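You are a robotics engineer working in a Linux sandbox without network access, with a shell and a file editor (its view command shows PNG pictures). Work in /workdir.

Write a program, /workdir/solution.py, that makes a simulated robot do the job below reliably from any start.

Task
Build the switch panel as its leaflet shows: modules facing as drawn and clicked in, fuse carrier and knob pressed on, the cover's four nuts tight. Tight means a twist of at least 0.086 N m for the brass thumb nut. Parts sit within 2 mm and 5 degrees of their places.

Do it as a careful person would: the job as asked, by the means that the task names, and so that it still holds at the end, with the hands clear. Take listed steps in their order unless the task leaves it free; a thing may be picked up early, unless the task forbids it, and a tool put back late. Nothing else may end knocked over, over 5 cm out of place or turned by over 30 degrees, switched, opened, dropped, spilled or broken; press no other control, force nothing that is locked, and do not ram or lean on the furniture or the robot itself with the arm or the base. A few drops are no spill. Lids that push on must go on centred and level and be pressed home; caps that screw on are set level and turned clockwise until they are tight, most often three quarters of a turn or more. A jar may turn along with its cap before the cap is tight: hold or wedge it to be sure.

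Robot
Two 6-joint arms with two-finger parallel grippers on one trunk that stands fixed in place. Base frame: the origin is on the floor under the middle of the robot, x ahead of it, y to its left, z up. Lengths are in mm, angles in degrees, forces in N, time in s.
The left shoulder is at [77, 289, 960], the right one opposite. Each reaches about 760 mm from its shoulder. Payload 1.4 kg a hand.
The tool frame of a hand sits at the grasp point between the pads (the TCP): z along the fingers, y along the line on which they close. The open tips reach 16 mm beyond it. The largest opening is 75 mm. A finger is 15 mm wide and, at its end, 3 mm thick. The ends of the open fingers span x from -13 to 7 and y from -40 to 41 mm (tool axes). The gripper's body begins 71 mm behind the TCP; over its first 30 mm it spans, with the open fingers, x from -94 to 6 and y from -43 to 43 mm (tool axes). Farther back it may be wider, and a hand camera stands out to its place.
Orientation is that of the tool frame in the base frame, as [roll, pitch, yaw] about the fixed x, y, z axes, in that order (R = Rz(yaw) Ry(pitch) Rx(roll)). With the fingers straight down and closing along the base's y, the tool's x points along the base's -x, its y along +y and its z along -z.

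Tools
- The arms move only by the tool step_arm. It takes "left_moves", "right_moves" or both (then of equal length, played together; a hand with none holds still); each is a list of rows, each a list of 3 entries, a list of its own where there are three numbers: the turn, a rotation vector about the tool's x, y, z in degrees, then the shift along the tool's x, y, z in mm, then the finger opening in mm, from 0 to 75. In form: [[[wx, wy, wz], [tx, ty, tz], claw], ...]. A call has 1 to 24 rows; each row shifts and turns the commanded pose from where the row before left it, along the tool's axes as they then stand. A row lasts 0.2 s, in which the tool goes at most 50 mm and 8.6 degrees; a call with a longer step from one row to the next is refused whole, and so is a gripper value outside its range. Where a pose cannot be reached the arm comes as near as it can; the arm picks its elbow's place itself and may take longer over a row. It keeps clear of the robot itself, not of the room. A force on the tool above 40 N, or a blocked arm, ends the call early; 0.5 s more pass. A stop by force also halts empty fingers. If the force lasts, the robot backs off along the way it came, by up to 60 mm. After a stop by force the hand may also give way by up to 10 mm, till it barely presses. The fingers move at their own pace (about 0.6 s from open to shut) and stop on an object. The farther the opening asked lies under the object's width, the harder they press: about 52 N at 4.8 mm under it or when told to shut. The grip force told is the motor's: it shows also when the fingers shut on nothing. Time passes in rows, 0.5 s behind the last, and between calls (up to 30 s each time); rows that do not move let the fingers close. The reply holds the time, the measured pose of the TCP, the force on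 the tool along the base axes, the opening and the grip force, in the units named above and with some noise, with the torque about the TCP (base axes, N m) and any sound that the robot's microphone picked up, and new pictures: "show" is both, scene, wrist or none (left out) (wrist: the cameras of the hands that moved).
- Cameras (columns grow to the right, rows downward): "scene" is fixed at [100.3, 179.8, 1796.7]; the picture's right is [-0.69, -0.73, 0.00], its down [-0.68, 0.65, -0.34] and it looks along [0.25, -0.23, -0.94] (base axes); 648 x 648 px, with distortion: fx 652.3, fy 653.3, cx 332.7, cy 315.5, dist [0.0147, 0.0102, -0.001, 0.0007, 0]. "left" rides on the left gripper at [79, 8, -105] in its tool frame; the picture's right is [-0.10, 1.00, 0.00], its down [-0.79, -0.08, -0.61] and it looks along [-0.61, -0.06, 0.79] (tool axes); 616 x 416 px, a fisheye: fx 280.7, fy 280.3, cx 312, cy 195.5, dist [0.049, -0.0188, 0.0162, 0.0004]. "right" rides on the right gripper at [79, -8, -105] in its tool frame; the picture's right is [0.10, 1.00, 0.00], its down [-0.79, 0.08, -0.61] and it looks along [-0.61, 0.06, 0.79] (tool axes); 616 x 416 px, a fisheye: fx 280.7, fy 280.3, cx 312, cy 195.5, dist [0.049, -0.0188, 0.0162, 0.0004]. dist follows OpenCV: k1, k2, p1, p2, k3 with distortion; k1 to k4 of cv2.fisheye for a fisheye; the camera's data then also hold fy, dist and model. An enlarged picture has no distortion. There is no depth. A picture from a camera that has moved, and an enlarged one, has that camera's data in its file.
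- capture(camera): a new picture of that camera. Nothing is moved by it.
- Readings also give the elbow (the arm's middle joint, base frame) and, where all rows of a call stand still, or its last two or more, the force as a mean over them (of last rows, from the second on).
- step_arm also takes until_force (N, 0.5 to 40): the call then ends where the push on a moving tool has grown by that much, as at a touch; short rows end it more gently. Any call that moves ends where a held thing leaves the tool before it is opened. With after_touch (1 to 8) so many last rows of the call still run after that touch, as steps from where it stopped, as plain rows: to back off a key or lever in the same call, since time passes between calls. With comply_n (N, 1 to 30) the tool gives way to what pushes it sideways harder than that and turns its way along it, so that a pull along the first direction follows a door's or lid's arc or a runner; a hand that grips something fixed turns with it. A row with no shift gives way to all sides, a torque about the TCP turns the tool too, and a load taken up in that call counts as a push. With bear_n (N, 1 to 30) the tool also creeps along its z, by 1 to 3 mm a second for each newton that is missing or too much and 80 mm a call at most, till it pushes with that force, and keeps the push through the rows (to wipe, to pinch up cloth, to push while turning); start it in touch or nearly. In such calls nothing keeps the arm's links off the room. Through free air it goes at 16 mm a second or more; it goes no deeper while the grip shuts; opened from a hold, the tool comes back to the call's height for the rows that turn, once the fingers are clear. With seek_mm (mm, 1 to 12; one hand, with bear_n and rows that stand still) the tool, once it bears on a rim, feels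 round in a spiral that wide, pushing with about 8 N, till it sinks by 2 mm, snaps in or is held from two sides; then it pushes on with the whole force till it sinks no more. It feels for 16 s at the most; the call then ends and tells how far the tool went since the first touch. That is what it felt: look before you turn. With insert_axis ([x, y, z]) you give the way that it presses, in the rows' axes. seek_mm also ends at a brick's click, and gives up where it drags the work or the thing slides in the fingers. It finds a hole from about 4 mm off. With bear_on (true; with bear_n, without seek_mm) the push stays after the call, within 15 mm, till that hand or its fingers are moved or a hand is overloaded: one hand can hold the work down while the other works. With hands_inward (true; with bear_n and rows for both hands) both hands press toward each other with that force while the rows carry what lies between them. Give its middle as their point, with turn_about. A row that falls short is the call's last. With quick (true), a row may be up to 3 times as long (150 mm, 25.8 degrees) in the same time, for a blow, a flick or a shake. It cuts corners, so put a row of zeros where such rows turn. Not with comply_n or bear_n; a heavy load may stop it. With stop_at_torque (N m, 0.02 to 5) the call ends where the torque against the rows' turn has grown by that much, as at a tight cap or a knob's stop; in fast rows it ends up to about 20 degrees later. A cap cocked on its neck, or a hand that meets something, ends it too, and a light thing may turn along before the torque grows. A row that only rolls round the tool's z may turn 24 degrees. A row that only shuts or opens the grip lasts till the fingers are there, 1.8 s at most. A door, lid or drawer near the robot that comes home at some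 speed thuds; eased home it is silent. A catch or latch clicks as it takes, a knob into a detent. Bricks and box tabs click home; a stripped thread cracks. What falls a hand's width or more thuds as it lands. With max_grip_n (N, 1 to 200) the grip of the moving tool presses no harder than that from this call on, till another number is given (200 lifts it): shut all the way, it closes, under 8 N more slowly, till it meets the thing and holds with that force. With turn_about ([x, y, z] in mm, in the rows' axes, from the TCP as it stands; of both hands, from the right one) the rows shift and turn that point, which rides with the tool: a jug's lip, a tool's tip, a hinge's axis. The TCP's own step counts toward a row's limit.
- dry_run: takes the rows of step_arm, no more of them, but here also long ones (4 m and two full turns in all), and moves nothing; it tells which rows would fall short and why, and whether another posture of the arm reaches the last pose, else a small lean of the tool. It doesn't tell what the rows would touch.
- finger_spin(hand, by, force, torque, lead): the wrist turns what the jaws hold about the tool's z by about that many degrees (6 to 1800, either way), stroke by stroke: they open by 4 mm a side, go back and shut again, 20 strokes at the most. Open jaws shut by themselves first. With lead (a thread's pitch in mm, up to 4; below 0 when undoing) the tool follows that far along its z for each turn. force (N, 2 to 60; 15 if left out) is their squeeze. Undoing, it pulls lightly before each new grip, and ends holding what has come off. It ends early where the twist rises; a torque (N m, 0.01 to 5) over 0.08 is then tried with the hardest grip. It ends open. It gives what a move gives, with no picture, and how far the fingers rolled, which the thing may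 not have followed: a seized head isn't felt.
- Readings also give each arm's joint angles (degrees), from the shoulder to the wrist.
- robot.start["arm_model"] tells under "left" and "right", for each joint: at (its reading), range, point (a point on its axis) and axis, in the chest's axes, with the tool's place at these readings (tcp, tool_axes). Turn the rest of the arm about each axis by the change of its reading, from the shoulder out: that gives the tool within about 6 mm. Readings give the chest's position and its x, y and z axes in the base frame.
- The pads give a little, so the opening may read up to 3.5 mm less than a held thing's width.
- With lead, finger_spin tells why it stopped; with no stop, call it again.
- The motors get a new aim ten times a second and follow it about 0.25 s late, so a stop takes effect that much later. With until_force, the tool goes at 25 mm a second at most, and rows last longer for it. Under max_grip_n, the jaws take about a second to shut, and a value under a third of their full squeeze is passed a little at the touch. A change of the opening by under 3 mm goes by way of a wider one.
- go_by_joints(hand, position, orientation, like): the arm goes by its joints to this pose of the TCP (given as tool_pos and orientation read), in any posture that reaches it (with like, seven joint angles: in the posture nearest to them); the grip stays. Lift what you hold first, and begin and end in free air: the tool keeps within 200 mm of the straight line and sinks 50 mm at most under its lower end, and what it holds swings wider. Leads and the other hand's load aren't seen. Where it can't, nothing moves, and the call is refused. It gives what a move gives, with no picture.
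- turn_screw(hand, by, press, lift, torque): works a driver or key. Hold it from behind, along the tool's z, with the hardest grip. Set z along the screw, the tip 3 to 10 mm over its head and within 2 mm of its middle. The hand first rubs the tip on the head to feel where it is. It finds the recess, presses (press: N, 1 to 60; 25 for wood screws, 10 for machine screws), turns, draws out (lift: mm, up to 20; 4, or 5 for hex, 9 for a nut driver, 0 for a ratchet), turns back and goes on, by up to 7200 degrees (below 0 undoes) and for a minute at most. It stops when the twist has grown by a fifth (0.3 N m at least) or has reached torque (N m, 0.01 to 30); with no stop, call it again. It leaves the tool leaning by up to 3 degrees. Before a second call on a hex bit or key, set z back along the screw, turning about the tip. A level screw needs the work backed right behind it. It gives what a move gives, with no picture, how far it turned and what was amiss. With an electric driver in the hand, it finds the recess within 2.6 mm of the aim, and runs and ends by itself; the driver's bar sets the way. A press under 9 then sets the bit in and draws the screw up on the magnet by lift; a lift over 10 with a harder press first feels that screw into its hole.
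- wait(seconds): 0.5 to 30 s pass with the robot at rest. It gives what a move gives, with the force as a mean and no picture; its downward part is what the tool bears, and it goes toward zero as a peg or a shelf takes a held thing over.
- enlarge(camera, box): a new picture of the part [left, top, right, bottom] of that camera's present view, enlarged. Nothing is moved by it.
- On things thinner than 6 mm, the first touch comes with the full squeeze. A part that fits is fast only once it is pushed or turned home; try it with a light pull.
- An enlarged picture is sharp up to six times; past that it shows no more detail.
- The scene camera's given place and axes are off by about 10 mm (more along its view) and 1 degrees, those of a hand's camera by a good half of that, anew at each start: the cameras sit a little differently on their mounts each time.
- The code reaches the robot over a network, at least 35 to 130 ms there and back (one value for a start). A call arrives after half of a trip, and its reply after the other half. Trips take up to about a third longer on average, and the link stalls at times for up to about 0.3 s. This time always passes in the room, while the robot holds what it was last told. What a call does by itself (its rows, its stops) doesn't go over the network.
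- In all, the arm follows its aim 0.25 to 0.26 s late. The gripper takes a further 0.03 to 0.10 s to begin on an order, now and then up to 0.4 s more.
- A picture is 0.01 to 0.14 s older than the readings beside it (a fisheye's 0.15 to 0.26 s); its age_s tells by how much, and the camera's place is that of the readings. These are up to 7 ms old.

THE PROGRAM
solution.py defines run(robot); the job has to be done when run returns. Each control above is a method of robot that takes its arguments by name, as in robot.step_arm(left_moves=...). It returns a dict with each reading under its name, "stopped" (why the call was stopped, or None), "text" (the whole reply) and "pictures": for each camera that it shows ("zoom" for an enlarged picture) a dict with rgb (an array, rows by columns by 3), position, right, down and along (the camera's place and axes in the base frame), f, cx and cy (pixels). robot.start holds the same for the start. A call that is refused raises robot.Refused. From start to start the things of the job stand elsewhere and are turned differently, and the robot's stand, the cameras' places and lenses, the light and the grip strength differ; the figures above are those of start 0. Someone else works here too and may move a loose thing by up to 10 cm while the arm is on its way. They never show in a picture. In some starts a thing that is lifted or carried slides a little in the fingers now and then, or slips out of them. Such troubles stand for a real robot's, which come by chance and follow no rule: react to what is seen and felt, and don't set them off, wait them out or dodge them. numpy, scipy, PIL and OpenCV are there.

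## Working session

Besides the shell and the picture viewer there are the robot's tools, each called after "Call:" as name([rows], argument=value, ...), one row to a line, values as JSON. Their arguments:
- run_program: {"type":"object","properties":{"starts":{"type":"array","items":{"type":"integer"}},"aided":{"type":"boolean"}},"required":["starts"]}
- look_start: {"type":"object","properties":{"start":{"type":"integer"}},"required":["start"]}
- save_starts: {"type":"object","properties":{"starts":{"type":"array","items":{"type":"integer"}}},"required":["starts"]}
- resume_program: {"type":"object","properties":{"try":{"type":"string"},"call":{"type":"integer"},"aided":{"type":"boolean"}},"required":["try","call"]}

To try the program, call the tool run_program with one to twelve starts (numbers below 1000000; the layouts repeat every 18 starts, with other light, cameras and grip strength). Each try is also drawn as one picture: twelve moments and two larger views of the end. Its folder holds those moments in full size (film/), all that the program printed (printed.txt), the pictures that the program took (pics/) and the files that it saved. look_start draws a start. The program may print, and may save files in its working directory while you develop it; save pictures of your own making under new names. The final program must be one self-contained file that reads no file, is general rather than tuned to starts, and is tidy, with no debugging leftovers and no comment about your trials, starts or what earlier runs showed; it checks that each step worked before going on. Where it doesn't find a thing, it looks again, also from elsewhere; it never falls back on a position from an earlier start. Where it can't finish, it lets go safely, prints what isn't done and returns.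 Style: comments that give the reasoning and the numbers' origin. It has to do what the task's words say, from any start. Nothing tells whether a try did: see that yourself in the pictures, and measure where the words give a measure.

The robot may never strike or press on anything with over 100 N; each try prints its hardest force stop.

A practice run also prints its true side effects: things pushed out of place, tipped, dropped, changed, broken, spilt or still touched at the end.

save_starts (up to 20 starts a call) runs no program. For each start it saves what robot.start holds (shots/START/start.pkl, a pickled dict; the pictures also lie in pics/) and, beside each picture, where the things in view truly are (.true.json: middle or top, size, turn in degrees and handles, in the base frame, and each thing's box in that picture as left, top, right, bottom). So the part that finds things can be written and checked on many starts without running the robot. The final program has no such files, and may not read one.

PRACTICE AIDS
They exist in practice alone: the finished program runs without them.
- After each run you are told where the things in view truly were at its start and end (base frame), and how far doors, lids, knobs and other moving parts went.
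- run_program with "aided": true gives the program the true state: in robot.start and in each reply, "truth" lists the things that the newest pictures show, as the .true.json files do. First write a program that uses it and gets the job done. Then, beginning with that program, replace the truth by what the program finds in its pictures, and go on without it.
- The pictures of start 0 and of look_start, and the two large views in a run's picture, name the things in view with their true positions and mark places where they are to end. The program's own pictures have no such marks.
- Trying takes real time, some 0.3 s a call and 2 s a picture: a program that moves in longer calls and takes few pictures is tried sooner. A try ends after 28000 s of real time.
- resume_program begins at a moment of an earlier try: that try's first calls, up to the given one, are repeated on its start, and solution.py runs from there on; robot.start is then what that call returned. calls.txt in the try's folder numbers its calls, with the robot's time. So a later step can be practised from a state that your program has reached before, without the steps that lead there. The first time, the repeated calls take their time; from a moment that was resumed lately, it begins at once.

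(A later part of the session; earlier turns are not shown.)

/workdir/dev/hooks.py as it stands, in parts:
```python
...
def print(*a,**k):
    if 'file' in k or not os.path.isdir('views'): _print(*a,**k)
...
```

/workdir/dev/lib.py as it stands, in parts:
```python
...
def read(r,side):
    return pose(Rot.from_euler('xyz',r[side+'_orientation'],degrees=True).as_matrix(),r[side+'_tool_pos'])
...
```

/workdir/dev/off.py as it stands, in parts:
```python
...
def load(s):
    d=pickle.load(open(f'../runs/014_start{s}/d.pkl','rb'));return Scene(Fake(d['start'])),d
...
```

Call:
run_program(starts=[223,235,236,237,238,239,240,241,242,243,244,245])

```text
start 223: the program ran to its end; ended at 3486 s after 2345 calls; force stops 0; side effects: none; picture: runs/048_start223/film.png
truly, at the start (base frame, mm): yellow switch panel base middle [530.0, 24.0, 770.0], turned -91.0 degrees; brown cover plate middle [621.0, 373.0, 754.0], turned -1.0 degrees; grey fuse base middle [633.0, -330.0, 755.0], turned 177.0 degrees; red pilot lamp module middle [392.0, -192.0, 756.0], turned -89.0 degrees; rocker switch middle [492.0, -348.0, 758.0], turned -179.0 degrees; rocker switch middle [698.0, -231.0, 758.0], turned -30.0 degrees; rocker switch middle [576.0, -218.0, 758.0], turned 163.0 degrees; rocker switch middle [582.0, -404.0, 758.0], turned 180.0 degrees; dimmer module middle [493.0, -167.0, 760.0], turned 90.0 degrees; black usb module middle [390.0, -55.0, 755.0], turned 177.0 degrees; three-pin socket module middle [426.0, -413.0, 755.0], turned 55.0 degrees; three-pin socket module middle [510.0, -268.0, 755.0], turned -139.0 degrees; three-pin socket module middle [701.0, -392.0, 755.0], turned 99.0 degrees; blue fuse carrier middle [691.0,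 -296.0, 751.0], turned -97.0 degrees; black dimmer knob middle [419.0, -328.0, 747.0], turned 58.0 degrees; brass thumb nut middle [383.0, 48.0, 747.0], turned 48.0 degrees
truly, at the end (base frame, mm): yellow switch panel base middle [529.0, 14.0, 770.0], turned -89.0 degrees; brown cover plate middle [529.0, 8.0, 790.0], turned -89.0 degrees; grey fuse base middle [564.0, 86.0, 783.0], turned -89.0 degrees; red pilot lamp module middle [565.0, 64.0, 785.0], turned -89.0 degrees; rocker switch middle [565.0, 41.0, 786.0], turned -88.0 degrees; rocker switch middle [566.0, -26.0, 786.0], turned -89.0 degrees; rocker switch middle [566.0, 19.0, 786.0], turned -88.0 degrees; rocker switch middle [566.0, -4.0, 786.0], turned -89.0 degrees; dimmer module middle [567.0, -60.0, 788.0], turned -89.0 degrees; black usb module middle [491.0, 74.0, 783.0], turned -89.0 degrees; three-pin socket module middle [492.0, -16.0, 783.0], turned -89.0 degrees; three-pin socket module middle [492.0, 29.0, 783.0], turned -89.0 degrees; three-pin socket module middle [493.0, -61.0, 783.0], turned -89.0 degrees; blue fuse carrier middle [564.0, 86.0, 800.0], turned -89.0 degrees; black dimmer knob middle [567.0, -60.0, 806.0], turned 86.0 degrees; brass thumb nut middle [461.0, 125.0, 799.0], turned -138.0 degrees
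Trouble: the right arm fell short
Trouble: the left arm was stopped: stopped in row 13 (left hand): the held thing left the tool; the commanded pose is now the measured one
Trouble: the nut is not where it should be
The panel is built.

start 235: the program ran to its end; ended at 2845 s after 1945 calls; force stops 0; side effects: none; picture: runs/048_start235/film.png
truly, at the start (base frame, mm): yellow switch panel base middle [431.0, 89.0, 770.0], turned -91.0 degrees; brown cover plate middle [434.0, 424.0, 754.0], turned 1.0 degrees; grey fuse base middle [582.0, -168.0, 755.0], turned -105.0 degrees; red pilot lamp module middle [306.0, -23.0, 756.0], turned 155.0 degrees; rocker switch middle [475.0, -343.0, 758.0], turned -60.0 degrees; rocker switch middle [426.0, -146.0, 758.0], turned 64.0 degrees; rocker switch middle [638.0, -177.0, 758.0], turned -180.0 degrees; rocker switch middle [608.0, -234.0, 758.0], turned -82.0 degrees; dimmer module middle [336.0, -155.0, 760.0], turned 82.0 degrees; black usb module middle [371.0, -337.0, 755.0], turned -72.0 degrees; three-pin socket module middle [312.0, -252.0, 755.0], turned 72.0 degrees; three-pin socket module middle [409.0, -215.0, 755.0], turned -52.0 degrees; three-pin socket module middle [515.0, -212.0, 755.0], turned -87.0 degrees; blue fuse carrier middle [587.0, -277.0, 751.0], turned -109.0 degrees; black dimmer knob middle [443.0, -279.0, 747.0], turned 177.0 degrees; brass thumb nut middle [275.0, 40.0, 747.0], turned -34.0 degrees
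truly, at the end (base frame, mm): yellow switch panel base middle [430.0, 90.0, 770.0], turned -92.0 degrees; brown cover plate middle [430.0, 83.0, 790.0], turned -91.0 degrees; grey fuse base middle [469.0, 160.0, 783.0], turned -92.0 degrees; red pilot lamp module middle [468.0, 138.0, 784.0], turned -92.0 degrees; rocker switch middle [467.0, 93.0, 786.0], turned -92.0 degrees; rocker switch middle [468.0, 115.0, 786.0], turned -91.0 degrees; rocker switch middle [466.0, 48.0, 786.0], turned -92.0 degrees; rocker switch middle [467.0, 70.0, 786.0], turned -93.0 degrees; dimmer module middle [465.0, 14.0, 788.0], turned -92.0 degrees; black usb module middle [395.0, 151.0, 783.0], turned -91.0 degrees; three-pin socket module middle [391.0, 16.0, 783.0], turned -92.0 degrees; three-pin socket module middle [392.0, 61.0, 783.0], turned -92.0 degrees; three-pin socket module middle [394.0, 106.0, 783.0], turned -92.0 degrees; blue fuse carrier middle [469.0, 160.0, 800.0], turned -91.0 degrees; black dimmer knob middle [465.0, 14.0, 806.0], turned -151.0 degrees; brass thumb nut middle [493.0, -38.0, 799.0], turned -48.0 degrees
Trouble: the usb is not where it should be
The panel is built.

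start 236: the program ran to its end; ended at 3147 s after 2152 calls; force stops 0; side effects: none; picture: runs/048_start236/film.png
truly, at the start (base frame, mm): yellow switch panel base middle [370.0, 56.0, 770.0], turned -88.0 degrees; brown cover plate middle [481.0, 348.0, 754.0], turned 3.0 degrees; grey fuse base middle [599.0, -365.0, 755.0], turned 44.0 degrees; red pilot lamp module middle [442.0, -312.0, 756.0], turned 75.0 degrees; rocker switch middle [372.0, -252.0, 758.0], turned -85.0 degrees; rocker switch middle [311.0, -391.0, 758.0], turned -7.0 degrees; rocker switch middle [595.0, -310.0, 758.0], turned -89.0 degrees; rocker switch middle [426.0, -385.0, 758.0], turned 96.0 degrees; dimmer module middle [370.0, -327.0, 760.0], turned -18.0 degrees; black usb module middle [525.0, -298.0, 755.0], turned -134.0 degrees; three-pin socket module middle [290.0, -215.0, 755.0], turned -95.0 degrees; three-pin socket module middle [291.0, -321.0, 755.0], turned -120.0 degrees; three-pin socket module middle [401.0, -190.0, 755.0], turned -60.0 degrees; blue fuse carrier middle [574.0, -220.0, 751.0], turned -35.0 degrees; black dimmer knob middle [369.0, -424.0, 747.0], turned 85.0 degrees; brass thumb nut middle [246.0, -36.0, 747.0], turned -44.0 degrees
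truly, at the end (base frame, mm): yellow switch panel base middle [368.0, 57.0, 770.0], turned -88.0 degrees; brown cover plate middle [368.0, 50.0, 790.0], turned -88.0 degrees; grey fuse base middle [403.0, 129.0, 783.0], turned -88.0 degrees; red pilot lamp module middle [403.0, 107.0, 784.0], turned 92.0 degrees; rocker switch middle [404.0, 84.0, 786.0], turned -88.0 degrees; rocker switch middle [406.0, 39.0, 786.0], turned -88.0 degrees; rocker switch middle [406.0, 17.0, 786.0], turned -88.0 degrees; rocker switch middle [405.0, 62.0, 786.0], turned -88.0 degrees; dimmer module middle [407.0, -17.0, 788.0], turned -88.0 degrees; black usb module middle [329.0, 116.0, 783.0], turned -88.0 degrees; three-pin socket module middle [332.0, 26.0, 783.0], turned -88.0 degrees; three-pin socket module middle [331.0, 71.0, 783.0], turned -88.0 degrees; three-pin socket module middle [333.0, -19.0, 783.0], turned -88.0 degrees; blue fuse carrier middle [402.0, 129.0, 800.0], turned -88.0 degrees; black dimmer knob middle [407.0, -17.0, 806.0], turned 62.0 degrees; brass thumb nut middle [306.0, -71.0, 799.0], turned 42.0 degrees
Trouble: the left arm was stopped: stopped in row 12 (left hand): the held thing left the tool; the commanded pose is now the measured one
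Trouble: the left arm fell short
Trouble: the left arm fell short
The panel is built.

start 237: the program ran to its end; ended at 2986 s after 2002 calls; force stops 0; side effects: none; picture: runs/048_start237/film.png
truly, at the start (base frame, mm): yellow switch panel base middle [504.0, 4.0, 770.0], turned -85.0 degrees; brown cover plate middle [545.0, 320.0, 754.0], turned 0.0 degrees; grey fuse base middle [517.0, -285.0, 755.0], turned -54.0 degrees; red pilot lamp module middle [405.0, -389.0, 756.0], turned 49.0 degrees; rocker switch middle [486.0, -451.0, 758.0], turned 142.0 degrees; rocker switch middle [657.0, -259.0, 758.0], turned -85.0 degrees; rocker switch middle [579.0, -436.0, 758.0], turned -97.0 degrees; rocker switch middle [620.0, -320.0, 758.0], turned 69.0 degrees; dimmer module middle [653.0, -403.0, 760.0], turned -96.0 degrees; black usb module middle [478.0, -370.0, 755.0], turned -176.0 degrees; three-pin socket module middle [405.0, -239.0, 755.0], turned -3.0 degrees; three-pin socket module middle [554.0, -350.0, 755.0], turned -173.0 degrees; three-pin socket module middle [538.0, -211.0, 755.0], turned -75.0 degrees; blue fuse carrier middle [728.0, -386.0, 751.0], turned 74.0 degrees; black dimmer knob middle [603.0, -484.0, 747.0], turned 171.0 degrees; brass thumb nut middle [382.0, 35.0, 747.0], turned 80.0 degrees
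truly, at the end (base frame, mm): yellow switch panel base middle [503.0, 5.0, 770.0], turned -84.0 degrees; brown cover plate middle [504.0, -2.0, 790.0], turned -84.0 degrees; grey fuse base middle [533.0, 80.0, 783.0], turned -84.0 degrees; red pilot lamp module middle [535.0, 57.0, 785.0], turned 96.0 degrees; rocker switch middle [540.0, 13.0, 786.0], turned -85.0 degrees; rocker switch middle [544.0, -32.0, 786.0], turned -85.0 degrees; rocker switch middle [538.0, 35.0, 786.0], turned -85.0 degrees; rocker switch middle [542.0, -10.0, 786.0], turned -84.0 degrees; dimmer module middle [548.0, -66.0, 788.0], turned -83.0 degrees; black usb module middle [460.0, 61.0, 783.0], turned -84.0 degrees; three-pin socket module middle [470.0, -29.0, 783.0], turned -85.0 degrees; three-pin socket module middle [474.0, -73.0, 783.0], turned -84.0 degrees; three-pin socket module middle [465.0, 16.0, 783.0], turned -84.0 degrees; blue fuse carrier middle [532.0, 80.0, 800.0], turned 97.0 degrees; black dimmer knob middle [548.0, -66.0, 806.0], turned -101.0 degrees; brass thumb nut middle [426.0, 109.0, 799.0], turned -134.0 degrees
Trouble: a pose is out of the left arm's reach
Trouble: a pose is out of the right arm's reach
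The panel is built.

start 238: the program ran to its end; ended at 3541 s after 2399 calls; force stops 1, the hardest at 40 N; side effects: none; picture: runs/048_start238/film.png
truly, at the start (base frame, mm): yellow switch panel base middle [529.0, 35.0, 770.0], turned -92.0 degrees; brown cover plate middle [582.0, 362.0, 754.0], turned 2.0 degrees; red pilot lamp module middle [533.0, -167.0, 756.0], turned 169.0 degrees; rocker switch middle [498.0, -436.0, 758.0], turned -86.0 degrees; rocker switch middle [743.0, -438.0, 758.0], turned -50.0 degrees; rocker switch middle [419.0, -274.0, 758.0], turned -95.0 degrees; rocker switch middle [628.0, -363.0, 758.0], turned 68.0 degrees; dimmer module middle [496.0, -272.0, 760.0], turned 44.0 degrees; black usb module middle [668.0, -233.0, 755.0], turned 72.0 degrees; three-pin socket module middle [406.0, -208.0, 755.0], turned -2.0 degrees; three-pin socket module middle [386.0, -404.0, 755.0], turned 81.0 degrees; three-pin socket module middle [744.0, -332.0, 755.0], turned -102.0 degrees; blue fuse carrier middle [553.0, -376.0, 751.0], turned -36.0 degrees; black dimmer knob middle [604.0, -186.0, 747.0], turned -137.0 degrees; brass thumb nut middle [487.0, 230.0, 747.0], turned 160.0 degrees; brass thumb nut middle [548.0, 237.0, 747.0], turned -113.0 degrees
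truly, at the end (base frame, mm): yellow switch panel base middle [526.0, 37.0, 770.0], turned -91.0 degrees; brown cover plate middle [526.0, 31.0, 790.0], turned -91.0 degrees; grey fuse base middle [564.0, 108.0, 783.0], turned -91.0 degrees; red pilot lamp module middle [564.0, 85.0, 784.0], turned -91.0 degrees; rocker switch middle [563.0, 40.0, 786.0], turned -92.0 degrees; rocker switch middle [562.0, -4.0, 786.0], turned -92.0 degrees; rocker switch middle [564.0, 63.0, 786.0], turned -91.0 degrees; rocker switch middle [563.0, 18.0, 786.0], turned -91.0 degrees; dimmer module middle [562.0, -38.0, 788.0], turned -91.0 degrees; black usb module middle [490.0, 98.0, 783.0], turned -92.0 degrees; three-pin socket module middle [489.0, 53.0, 783.0], turned -91.0 degrees; three-pin socket module middle [488.0, 8.0, 783.0], turned -91.0 degrees; three-pin socket module middle [488.0, -37.0, 783.0], turned -91.0 degrees; blue fuse carrier middle [564.0, 108.0, 800.0], turned 89.0 degrees; black dimmer knob middle [562.0, -38.0, 806.0], turned -115.0 degrees; brass thumb nut middle [457.0, -88.0, 799.0], turned 124.0 degrees
Trouble: the left arm was stopped: stopped in row 9 (left hand): the force on the tool passed its limit at 40 N (the readings are from after the stop); the commanded pose is now the measured one
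Trouble: the rocker is not where it should be
Trouble: a pose is out of the right arm's reach
Trouble: the usb is not where it should be
Trouble: the left arm was stopped: stopped in row 22 (left hand): the held thing left the tool; the commanded pose is now the measured one
Trouble: the right arm was stopped: stopped in row 9 (right hand): the held thing left the tool; the commanded pose is now the measured one
Trouble: a pose is out of the left arm's reach
The panel is built.

start 239: the program ran to its end; ended at 2551 s after 1718 calls; force stops 0; side effects: none; picture: runs/048_start239/film.png
truly, at the start (base frame, mm): yellow switch panel base middle [401.0, -19.0, 770.0], turned 109.0 degrees; brown cover plate middle [476.0, 309.0, 754.0], turned -1.0 degrees; grey fuse base middle [508.0, -430.0, 755.0], turned -20.0 degrees; red pilot lamp module middle [324.0, -460.0, 756.0], turned 49.0 degrees; rocker switch middle [371.0, -371.0, 758.0], turned 153.0 degrees; rocker switch middle [443.0, -424.0, 758.0], turned 5.0 degrees; rocker switch middle [568.0, -273.0, 758.0], turned -15.0 degrees; rocker switch middle [519.0, -324.0, 758.0], turned 167.0 degrees; dimmer module middle [387.0, -289.0, 760.0], turned 44.0 degrees; black usb module middle [304.0, -315.0, 755.0], turned 7.0 degrees; three-pin socket module middle [296.0, -240.0, 755.0], turned -143.0 degrees; three-pin socket module middle [302.0, -392.0, 755.0], turned -69.0 degrees; three-pin socket module middle [638.0, -276.0, 755.0], turned 102.0 degrees; blue fuse carrier middle [637.0, -391.0, 751.0], turned -10.0 degrees; black dimmer knob middle [447.0, -253.0, 747.0], turned 0.0 degrees; brass thumb nut middle [343.0, 174.0, 747.0], turned -47.0 degrees
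truly, at the end (base frame, mm): yellow switch panel base middle [450.0, -194.0, 770.0], turned 95.0 degrees; brown cover plate middle [449.0, -187.0, 790.0], turned -85.0 degrees; grey fuse base middle [419.0, -269.0, 783.0], turned 95.0 degrees; red pilot lamp module middle [417.0, -246.0, 784.0], turned 95.0 degrees; rocker switch middle [414.0, -201.0, 786.0], turned 95.0 degrees; rocker switch middle [416.0, -224.0, 786.0], turned 95.0 degrees; rocker switch middle [410.0, -156.0, 786.0], turned 95.0 degrees; rocker switch middle [412.0, -179.0, 786.0], turned 95.0 degrees; dimmer module middle [407.0, -123.0, 788.0], turned 95.0 degrees; black usb module middle [492.0, -251.0, 783.0], turned 95.0 degrees; three-pin socket module middle [488.0, -206.0, 783.0], turned 95.0 degrees; three-pin socket module middle [485.0, -161.0, 783.0], turned 95.0 degrees; three-pin socket module middle [481.0, -117.0, 783.0], turned 95.0 degrees; blue fuse carrier middle [638.0, -424.0, 751.0], turned 61.0 degrees; black dimmer knob middle [468.0, -334.0, 747.0], turned 22.0 degrees; brass thumb nut middle [525.0, -300.0, 799.0], turned -82.0 degrees
Trouble: the fuse base is not where it should be
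Trouble: no hand can take the knob
Trouble: no hand can take the knob
Trouble: no hand can take the knob
Trouble: no hand can take the knob
Trouble: no hand can take the knob
Trouble: no hand can take the knob
Trouble: no hand can take the knob
Trouble: no hand can take the knob
Not fitted: knob, carrier

start 240: the program ran to its end; ended at 2697 s after 1838 calls; force stops 0; side effects: none; picture: runs/048_start240/film.png
truly, at the start (base frame, mm): yellow switch panel base middle [474.0, -18.0, 770.0], turned -90.0 degrees; brown cover plate middle [495.0, 320.0, 754.0], turned 0.0 degrees; grey fuse base middle [406.0, -378.0, 755.0], turned 22.0 degrees; red pilot lamp module middle [350.0, -380.0, 756.0], turned 143.0 degrees; rocker switch middle [647.0, -271.0, 758.0], turned 139.0 degrees; rocker switch middle [542.0, -467.0, 758.0], turned 141.0 degrees; rocker switch middle [687.0, -371.0, 758.0], turned 44.0 degrees; rocker switch middle [588.0, -386.0, 758.0], turned -98.0 degrees; dimmer module middle [341.0, -16.0, 760.0], turned -60.0 degrees; black usb module middle [493.0, -302.0, 755.0], turned -173.0 degrees; three-pin socket module middle [344.0, -158.0, 755.0], turned 2.0 degrees; three-pin socket module middle [351.0, -312.0, 755.0], turned -86.0 degrees; three-pin socket module middle [463.0, -208.0, 755.0], turned 80.0 degrees; blue fuse carrier middle [374.0, -235.0, 751.0], turned 157.0 degrees; black dimmer knob middle [335.0, -483.0, 747.0], turned -176.0 degrees; brass thumb nut middle [342.0, -99.0, 747.0], turned -163.0 degrees
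truly, at the end (base frame, mm): yellow switch panel base middle [470.0, -16.0, 770.0], turned -90.0 degrees; brown cover plate middle [471.0, -24.0, 790.0], turned -90.0 degrees; grey fuse base middle [506.0, 56.0, 783.0], turned 90.0 degrees; red pilot lamp module middle [507.0, 33.0, 784.0], turned 91.0 degrees; rocker switch middle [507.0, -34.0, 786.0], turned -89.0 degrees; rocker switch middle [507.0, -12.0, 786.0], turned -89.0 degrees; rocker switch middle [508.0, -57.0, 786.0], turned -90.0 degrees; rocker switch middle [507.0, 11.0, 786.0], turned -90.0 degrees; dimmer module middle [508.0, -90.0, 788.0], turned -90.0 degrees; black usb module middle [433.0, 44.0, 783.0], turned -90.0 degrees; three-pin socket module middle [434.0, -46.0, 783.0], turned -90.0 degrees; three-pin socket module middle [433.0, -1.0, 783.0], turned -90.0 degrees; three-pin socket module middle [434.0, -91.0, 783.0], turned -89.0 degrees; blue fuse carrier middle [506.0, 56.0, 800.0], turned 90.0 degrees; black dimmer knob middle [508.0, -90.0, 806.0], turned -133.0 degrees; brass thumb nut middle [537.0, -142.0, 799.0], turned -136.0 degrees
Trouble: the carrier is not where it should be
The panel is built.

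start 241: the program ran to its end; ended at 3701 s after 2372 calls; force stops 0; side effects: none; picture: runs/048_start241/film.png
truly, at the start (base frame, mm): yellow switch panel base middle [530.0, 24.0, 770.0], turned -91.0 degrees; brown cover plate middle [621.0, 373.0, 754.0], turned -1.0 degrees; grey fuse base middle [633.0, -330.0, 755.0], turned 177.0 degrees; red pilot lamp module middle [392.0, -192.0, 756.0], turned -89.0 degrees; rocker switch middle [492.0, -348.0, 758.0], turned -179.0 degrees; rocker switch middle [698.0, -231.0, 758.0], turned -30.0 degrees; rocker switch middle [576.0, -218.0, 758.0], turned 163.0 degrees; rocker switch middle [582.0, -404.0, 758.0], turned 180.0 degrees; dimmer module middle [493.0, -167.0, 760.0], turned 90.0 degrees; black usb module middle [390.0, -55.0, 755.0], turned 177.0 degrees; three-pin socket module middle [426.0, -413.0, 755.0], turned 55.0 degrees; three-pin socket module middle [510.0, -268.0, 755.0], turned -139.0 degrees; three-pin socket module middle [701.0, -392.0, 755.0], turned 99.0 degrees; blue fuse carrier middle [691.0, -296.0, 751.0], turned -97.0 degrees; black dimmer knob middle [419.0, -328.0, 747.0], turned 58.0 degrees; brass thumb nut middle [383.0, 48.0, 747.0], turned 48.0 degrees
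truly, at the end (base frame, mm): yellow switch panel base middle [529.0, 26.0, 770.0], turned -91.0 degrees; brown cover plate middle [530.0, 20.0, 790.0], turned -90.0 degrees; grey fuse base middle [567.0, 97.0, 783.0], turned -91.0 degrees; red pilot lamp module middle [567.0, 75.0, 785.0], turned -91.0 degrees; rocker switch middle [567.0, 52.0, 786.0], turned -90.0 degrees; rocker switch middle [566.0, -15.0, 786.0], turned -91.0 degrees; rocker switch middle [566.0, 30.0, 786.0], turned -90.0 degrees; rocker switch middle [566.0, 7.0, 786.0], turned -91.0 degrees; dimmer module middle [565.0, -49.0, 788.0], turned -91.0 degrees; black usb module middle [493.0, 87.0, 783.0], turned -91.0 degrees; three-pin socket module middle [492.0, -3.0, 783.0], turned -91.0 degrees; three-pin socket module middle [492.0, 42.0, 783.0], turned -91.0 degrees; three-pin socket module middle [491.0, -48.0, 783.0], turned -91.0 degrees; blue fuse carrier middle [566.0, 97.0, 800.0], turned -92.0 degrees; black dimmer knob middle [565.0, -49.0, 806.0], turned 92.0 degrees; brass thumb nut middle [465.0, 139.0, 799.0], turned -139.0 degrees
Trouble: the left arm fell short
Trouble: the fuse base is not where it should be
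Trouble: the lamp is not where it should be
Trouble: the right hand does not come to rest where it should
Trouble: the right arm fell short
The panel is built.

start 242: the program ran to its end; ended at 1729 s after 1202 calls; force stops 0; side effects: none; picture: runs/048_start242/film.png
truly, at the start (base frame, mm): yellow switch panel base middle [532.0, 40.0, 770.0], turned -92.0 degrees; brown cover plate middle [558.0, 365.0, 754.0], turned 1.0 degrees; grey fuse base middle [640.0, -210.0, 755.0], turned 88.0 degrees; red pilot lamp module middle [407.0, -419.0, 756.0], turned -82.0 degrees; rocker switch middle [458.0, -162.0, 758.0], turned -153.0 degrees; rocker switch middle [595.0, -390.0, 758.0], turned 140.0 degrees; rocker switch middle [554.0, -320.0, 758.0], turned -81.0 degrees; rocker switch middle [575.0, -263.0, 758.0], turned 15.0 degrees; dimmer module middle [398.0, -109.0, 760.0], turned -96.0 degrees; black usb module middle [391.0, -278.0, 755.0], turned -155.0 degrees; three-pin socket module middle [400.0, -39.0, 755.0], turned 178.0 degrees; three-pin socket module middle [476.0, -369.0, 755.0], turned 153.0 degrees; three-pin socket module middle [485.0, -257.0, 755.0], turned -3.0 degrees; blue fuse carrier middle [748.0, -369.0, 751.0], turned 64.0 degrees; black dimmer knob middle [741.0, -268.0, 747.0], turned -108.0 degrees; brass thumb nut middle [510.0, 217.0, 747.0], turned 140.0 degrees
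truly, at the end (base frame, mm): yellow switch panel base middle [532.0, 40.0, 770.0], turned -92.0 degrees; brown cover plate middle [531.0, 34.0, 790.0], turned -92.0 degrees; grey fuse base middle [571.0, 110.0, 783.0], turned -92.0 degrees; red pilot lamp module middle [570.0, 88.0, 784.0], turned -92.0 degrees; rocker switch middle [570.0, 65.0, 786.0], turned -93.0 degrees; rocker switch middle [567.0, -2.0, 786.0], turned -92.0 degrees; rocker switch middle [569.0, 43.0, 786.0], turned -92.0 degrees; rocker switch middle [568.0, 20.0, 786.0], turned -92.0 degrees; dimmer module middle [566.0, -36.0, 788.0], turned -93.0 degrees; black usb module middle [497.0, 102.0, 783.0], turned -92.0 degrees; three-pin socket module middle [495.0, 57.0, 783.0], turned -92.0 degrees; three-pin socket module middle [492.0, -33.0, 783.0], turned -92.0 degrees; three-pin socket module middle [494.0, 12.0, 783.0], turned -92.0 degrees; blue fuse carrier middle [748.0, -369.0, 751.0], turned 64.0 degrees; black dimmer knob middle [741.0, -268.0, 747.0], turned -108.0 degrees; brass thumb nut middle [510.0, 217.0, 747.0], turned 140.0 degrees
Trouble: a pose is out of the right arm's reach
Trouble: the left arm was stopped: stopped in row 11 (left hand): the held thing left the tool; the commanded pose is now the measured one
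Trouble: a pose is out of the right arm's reach
Trouble: a pose is out of the right arm's reach
Trouble: a pose is out of the right arm's reach
Trouble: a pose is out of the right arm's reach
Trouble: a pose is out of the right arm's reach
Trouble: a pose is out of the right arm's reach
Trouble: a pose is out of the right arm's reach
Not fitted: cover, nut, nut, nut, nut, knob, carrier

start 243: the program ran to its end; ended at 2720 s after 1784 calls; force stops 0; side effects: none; picture: runs/048_start243/film.png
truly, at the start (base frame, mm): yellow switch panel base middle [383.0, -6.0, 770.0], turned -87.0 degrees; brown cover plate middle [403.0, 315.0, 754.0], turned -5.0 degrees; grey fuse base middle [548.0, -478.0, 755.0], turned -81.0 degrees; red pilot lamp module middle [364.0, -196.0, 756.0], turned -82.0 degrees; rocker switch middle [367.0, -284.0, 758.0], turned 95.0 degrees; rocker switch middle [457.0, -347.0, 758.0], turned 101.0 degrees; rocker switch middle [568.0, -387.0, 758.0], turned 120.0 degrees; rocker switch middle [442.0, -200.0, 758.0], turned -68.0 degrees; dimmer module middle [490.0, -413.0, 760.0], turned -43.0 degrees; black usb module middle [277.0, -293.0, 755.0], turned -107.0 degrees; three-pin socket module middle [441.0, -286.0, 755.0], turned -59.0 degrees; three-pin socket module middle [348.0, -406.0, 755.0], turned -122.0 degrees; three-pin socket module middle [553.0, -289.0, 755.0], turned 10.0 degrees; blue fuse carrier middle [243.0, -171.0, 751.0], turned 144.0 degrees; black dimmer knob middle [287.0, -446.0, 747.0], turned -9.0 degrees; brass thumb nut middle [259.0, 76.0, 747.0], turned -16.0 degrees
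truly, at the end (base frame, mm): yellow switch panel base middle [381.0, -5.0, 770.0], turned -88.0 degrees; brown cover plate middle [382.0, -13.0, 790.0], turned -88.0 degrees; grey fuse base middle [415.0, 68.0, 783.0], turned -89.0 degrees; red pilot lamp module middle [417.0, 45.0, 784.0], turned -88.0 degrees; rocker switch middle [418.0, 0.0, 786.0], turned -88.0 degrees; rocker switch middle [417.0, 23.0, 786.0], turned -89.0 degrees; rocker switch middle [419.0, -45.0, 786.0], turned -88.0 degrees; rocker switch middle [419.0, -22.0, 786.0], turned -88.0 degrees; dimmer module middle [421.0, -79.0, 788.0], turned -89.0 degrees; black usb module middle [342.0, 54.0, 783.0], turned -88.0 degrees; three-pin socket module middle [345.0, -36.0, 783.0], turned -88.0 degrees; three-pin socket module middle [344.0, 9.0, 783.0], turned -88.0 degrees; three-pin socket module middle [347.0, -81.0, 783.0], turned -88.0 degrees; blue fuse carrier middle [415.0, 68.0, 800.0], turned -88.0 degrees; black dimmer knob middle [421.0, -79.0, 806.0], turned -43.0 degrees; brass thumb nut middle [443.0, 109.0, 799.0], turned 73.0 degrees
The panel is built.

start 244: the program ran to its end; ended at 3163 s after 2154 calls; force stops 0; side effects: none; picture: runs/048_start244/film.png
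truly, at the start (base frame, mm): yellow switch panel base middle [488.0, 42.0, 770.0], turned -90.0 degrees; brown cover plate middle [522.0, 356.0, 754.0], turned -2.0 degrees; grey fuse base middle [431.0, -430.0, 755.0], turned -62.0 degrees; red pilot lamp module middle [438.0, -314.0, 756.0], turned -81.0 degrees; rocker switch middle [516.0, -266.0, 758.0], turned 120.0 degrees; rocker switch middle [501.0, -332.0, 758.0], turned -148.0 degrees; rocker switch middle [607.0, -329.0, 758.0], turned 156.0 degrees; rocker switch middle [700.0, -339.0, 758.0], turned 117.0 degrees; dimmer module middle [464.0, -175.0, 760.0], turned -58.0 degrees; black usb module middle [361.0, -286.0, 755.0], turned -52.0 degrees; three-pin socket module middle [369.0, -177.0, 755.0], turned 100.0 degrees; three-pin socket module middle [338.0, -416.0, 755.0], turned 52.0 degrees; three-pin socket module middle [543.0, -150.0, 755.0], turned 91.0 degrees; blue fuse carrier middle [428.0, -374.0, 751.0], turned 128.0 degrees; black dimmer knob middle [705.0, -219.0, 747.0], turned -145.0 degrees; brass thumb nut middle [328.0, 49.0, 747.0], turned 145.0 degrees
truly, at the end (base frame, mm): yellow switch panel base middle [484.0, 43.0, 770.0], turned -89.0 degrees; brown cover plate middle [485.0, 36.0, 790.0], turned -89.0 degrees; grey fuse base middle [520.0, 115.0, 783.0], turned 91.0 degrees; red pilot lamp module middle [520.0, 92.0, 784.0], turned -90.0 degrees; rocker switch middle [521.0, 47.0, 786.0], turned -89.0 degrees; rocker switch middle [521.0, 70.0, 786.0], turned -89.0 degrees; rocker switch middle [522.0, 25.0, 786.0], turned -89.0 degrees; rocker switch middle [522.0, 2.0, 786.0], turned -89.0 degrees; dimmer module middle [522.0, -31.0, 788.0], turned -90.0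 degrees; black usb module middle [447.0, 103.0, 783.0], turned -89.0 degrees; three-pin socket module middle [447.0, 58.0, 783.0], turned -89.0 degrees; three-pin socket module middle [448.0, 13.0, 783.0], turned -89.0 degrees; three-pin socket module middle [448.0, -32.0, 783.0], turned -89.0 degrees; blue fuse carrier middle [520.0, 115.0, 800.0], turned -89.0 degrees; black dimmer knob middle [522.0, -31.0, 806.0], turned -143.0 degrees; brass thumb nut middle [417.0, 154.0, 799.0], turned -92.0 degrees
The panel is built.

start 245: the program ran to its end; ended at 2809 s after 1820 calls; force stops 0; side effects: none; picture: runs/048_start245/film.png
truly, at the start (base frame, mm): yellow switch panel base middle [427.0, 40.0, 770.0], turned -86.0 degrees; brown cover plate middle [462.0, 369.0, 754.0], turned -4.0 degrees; grey fuse base middle [476.0, -229.0, 755.0], turned -105.0 degrees; red pilot lamp module middle [299.0, -389.0, 756.0], turned -22.0 degrees; rocker switch middle [295.0, -288.0, 758.0], turned -35.0 degrees; rocker switch middle [628.0, -259.0, 758.0], turned -176.0 degrees; rocker switch middle [403.0, -425.0, 758.0], turned -105.0 degrees; rocker switch middle [637.0, -360.0, 758.0], turned -81.0 degrees; dimmer module middle [283.0, -12.0, 760.0], turned -98.0 degrees; black usb module middle [369.0, -349.0, 755.0], turned -11.0 degrees; three-pin socket module middle [330.0, -197.0, 755.0], turned -163.0 degrees; three-pin socket module middle [447.0, -169.0, 755.0], turned 93.0 degrees; three-pin socket module middle [558.0, -267.0, 755.0], turned 173.0 degrees; blue fuse carrier middle [591.0, -411.0, 751.0], turned -33.0 degrees; black dimmer knob middle [522.0, -340.0, 747.0], turned 72.0 degrees; brass thumb nut middle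 [385.0, 244.0, 747.0], turned -173.0 degrees
truly, at the end (base frame, mm): yellow switch panel base middle [426.0, 41.0, 770.0], turned -86.0 degrees; brown cover plate middle [426.0, 34.0, 790.0], turned -86.0 degrees; grey fuse base middle [457.0, 115.0, 783.0], turned -86.0 degrees; red pilot lamp module middle [459.0, 92.0, 785.0], turned -86.0 degrees; rocker switch middle [462.0, 48.0, 786.0], turned -86.0 degrees; rocker switch middle [464.0, 25.0, 786.0], turned -86.0 degrees; rocker switch middle [461.0, 70.0, 786.0], turned -86.0 degrees; rocker switch middle [466.0, 3.0, 786.0], turned -86.0 degrees; dimmer module middle [468.0, -31.0, 788.0], turned -86.0 degrees; black usb module middle [384.0, 98.0, 783.0], turned -86.0 degrees; three-pin socket module middle [388.0, 53.0, 783.0], turned -86.0 degrees; three-pin socket module middle [394.0, -37.0, 783.0], turned -86.0 degrees; three-pin socket module middle [391.0, 8.0, 783.0], turned -86.0 degrees; blue fuse carrier middle [457.0, 115.0, 800.0], turned 94.0 degrees; black dimmer knob middle [468.0, -31.0, 806.0], turned 114.0 degrees; brass thumb nut middle [369.0, -90.0, 799.0], turned -139.0 degrees
Trouble: the right arm was stopped: stopped in row 9 (right hand): the held thing left the tool; the commanded pose is now the measured one
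Trouble: the cover is not where it should be
The panel is built.
```

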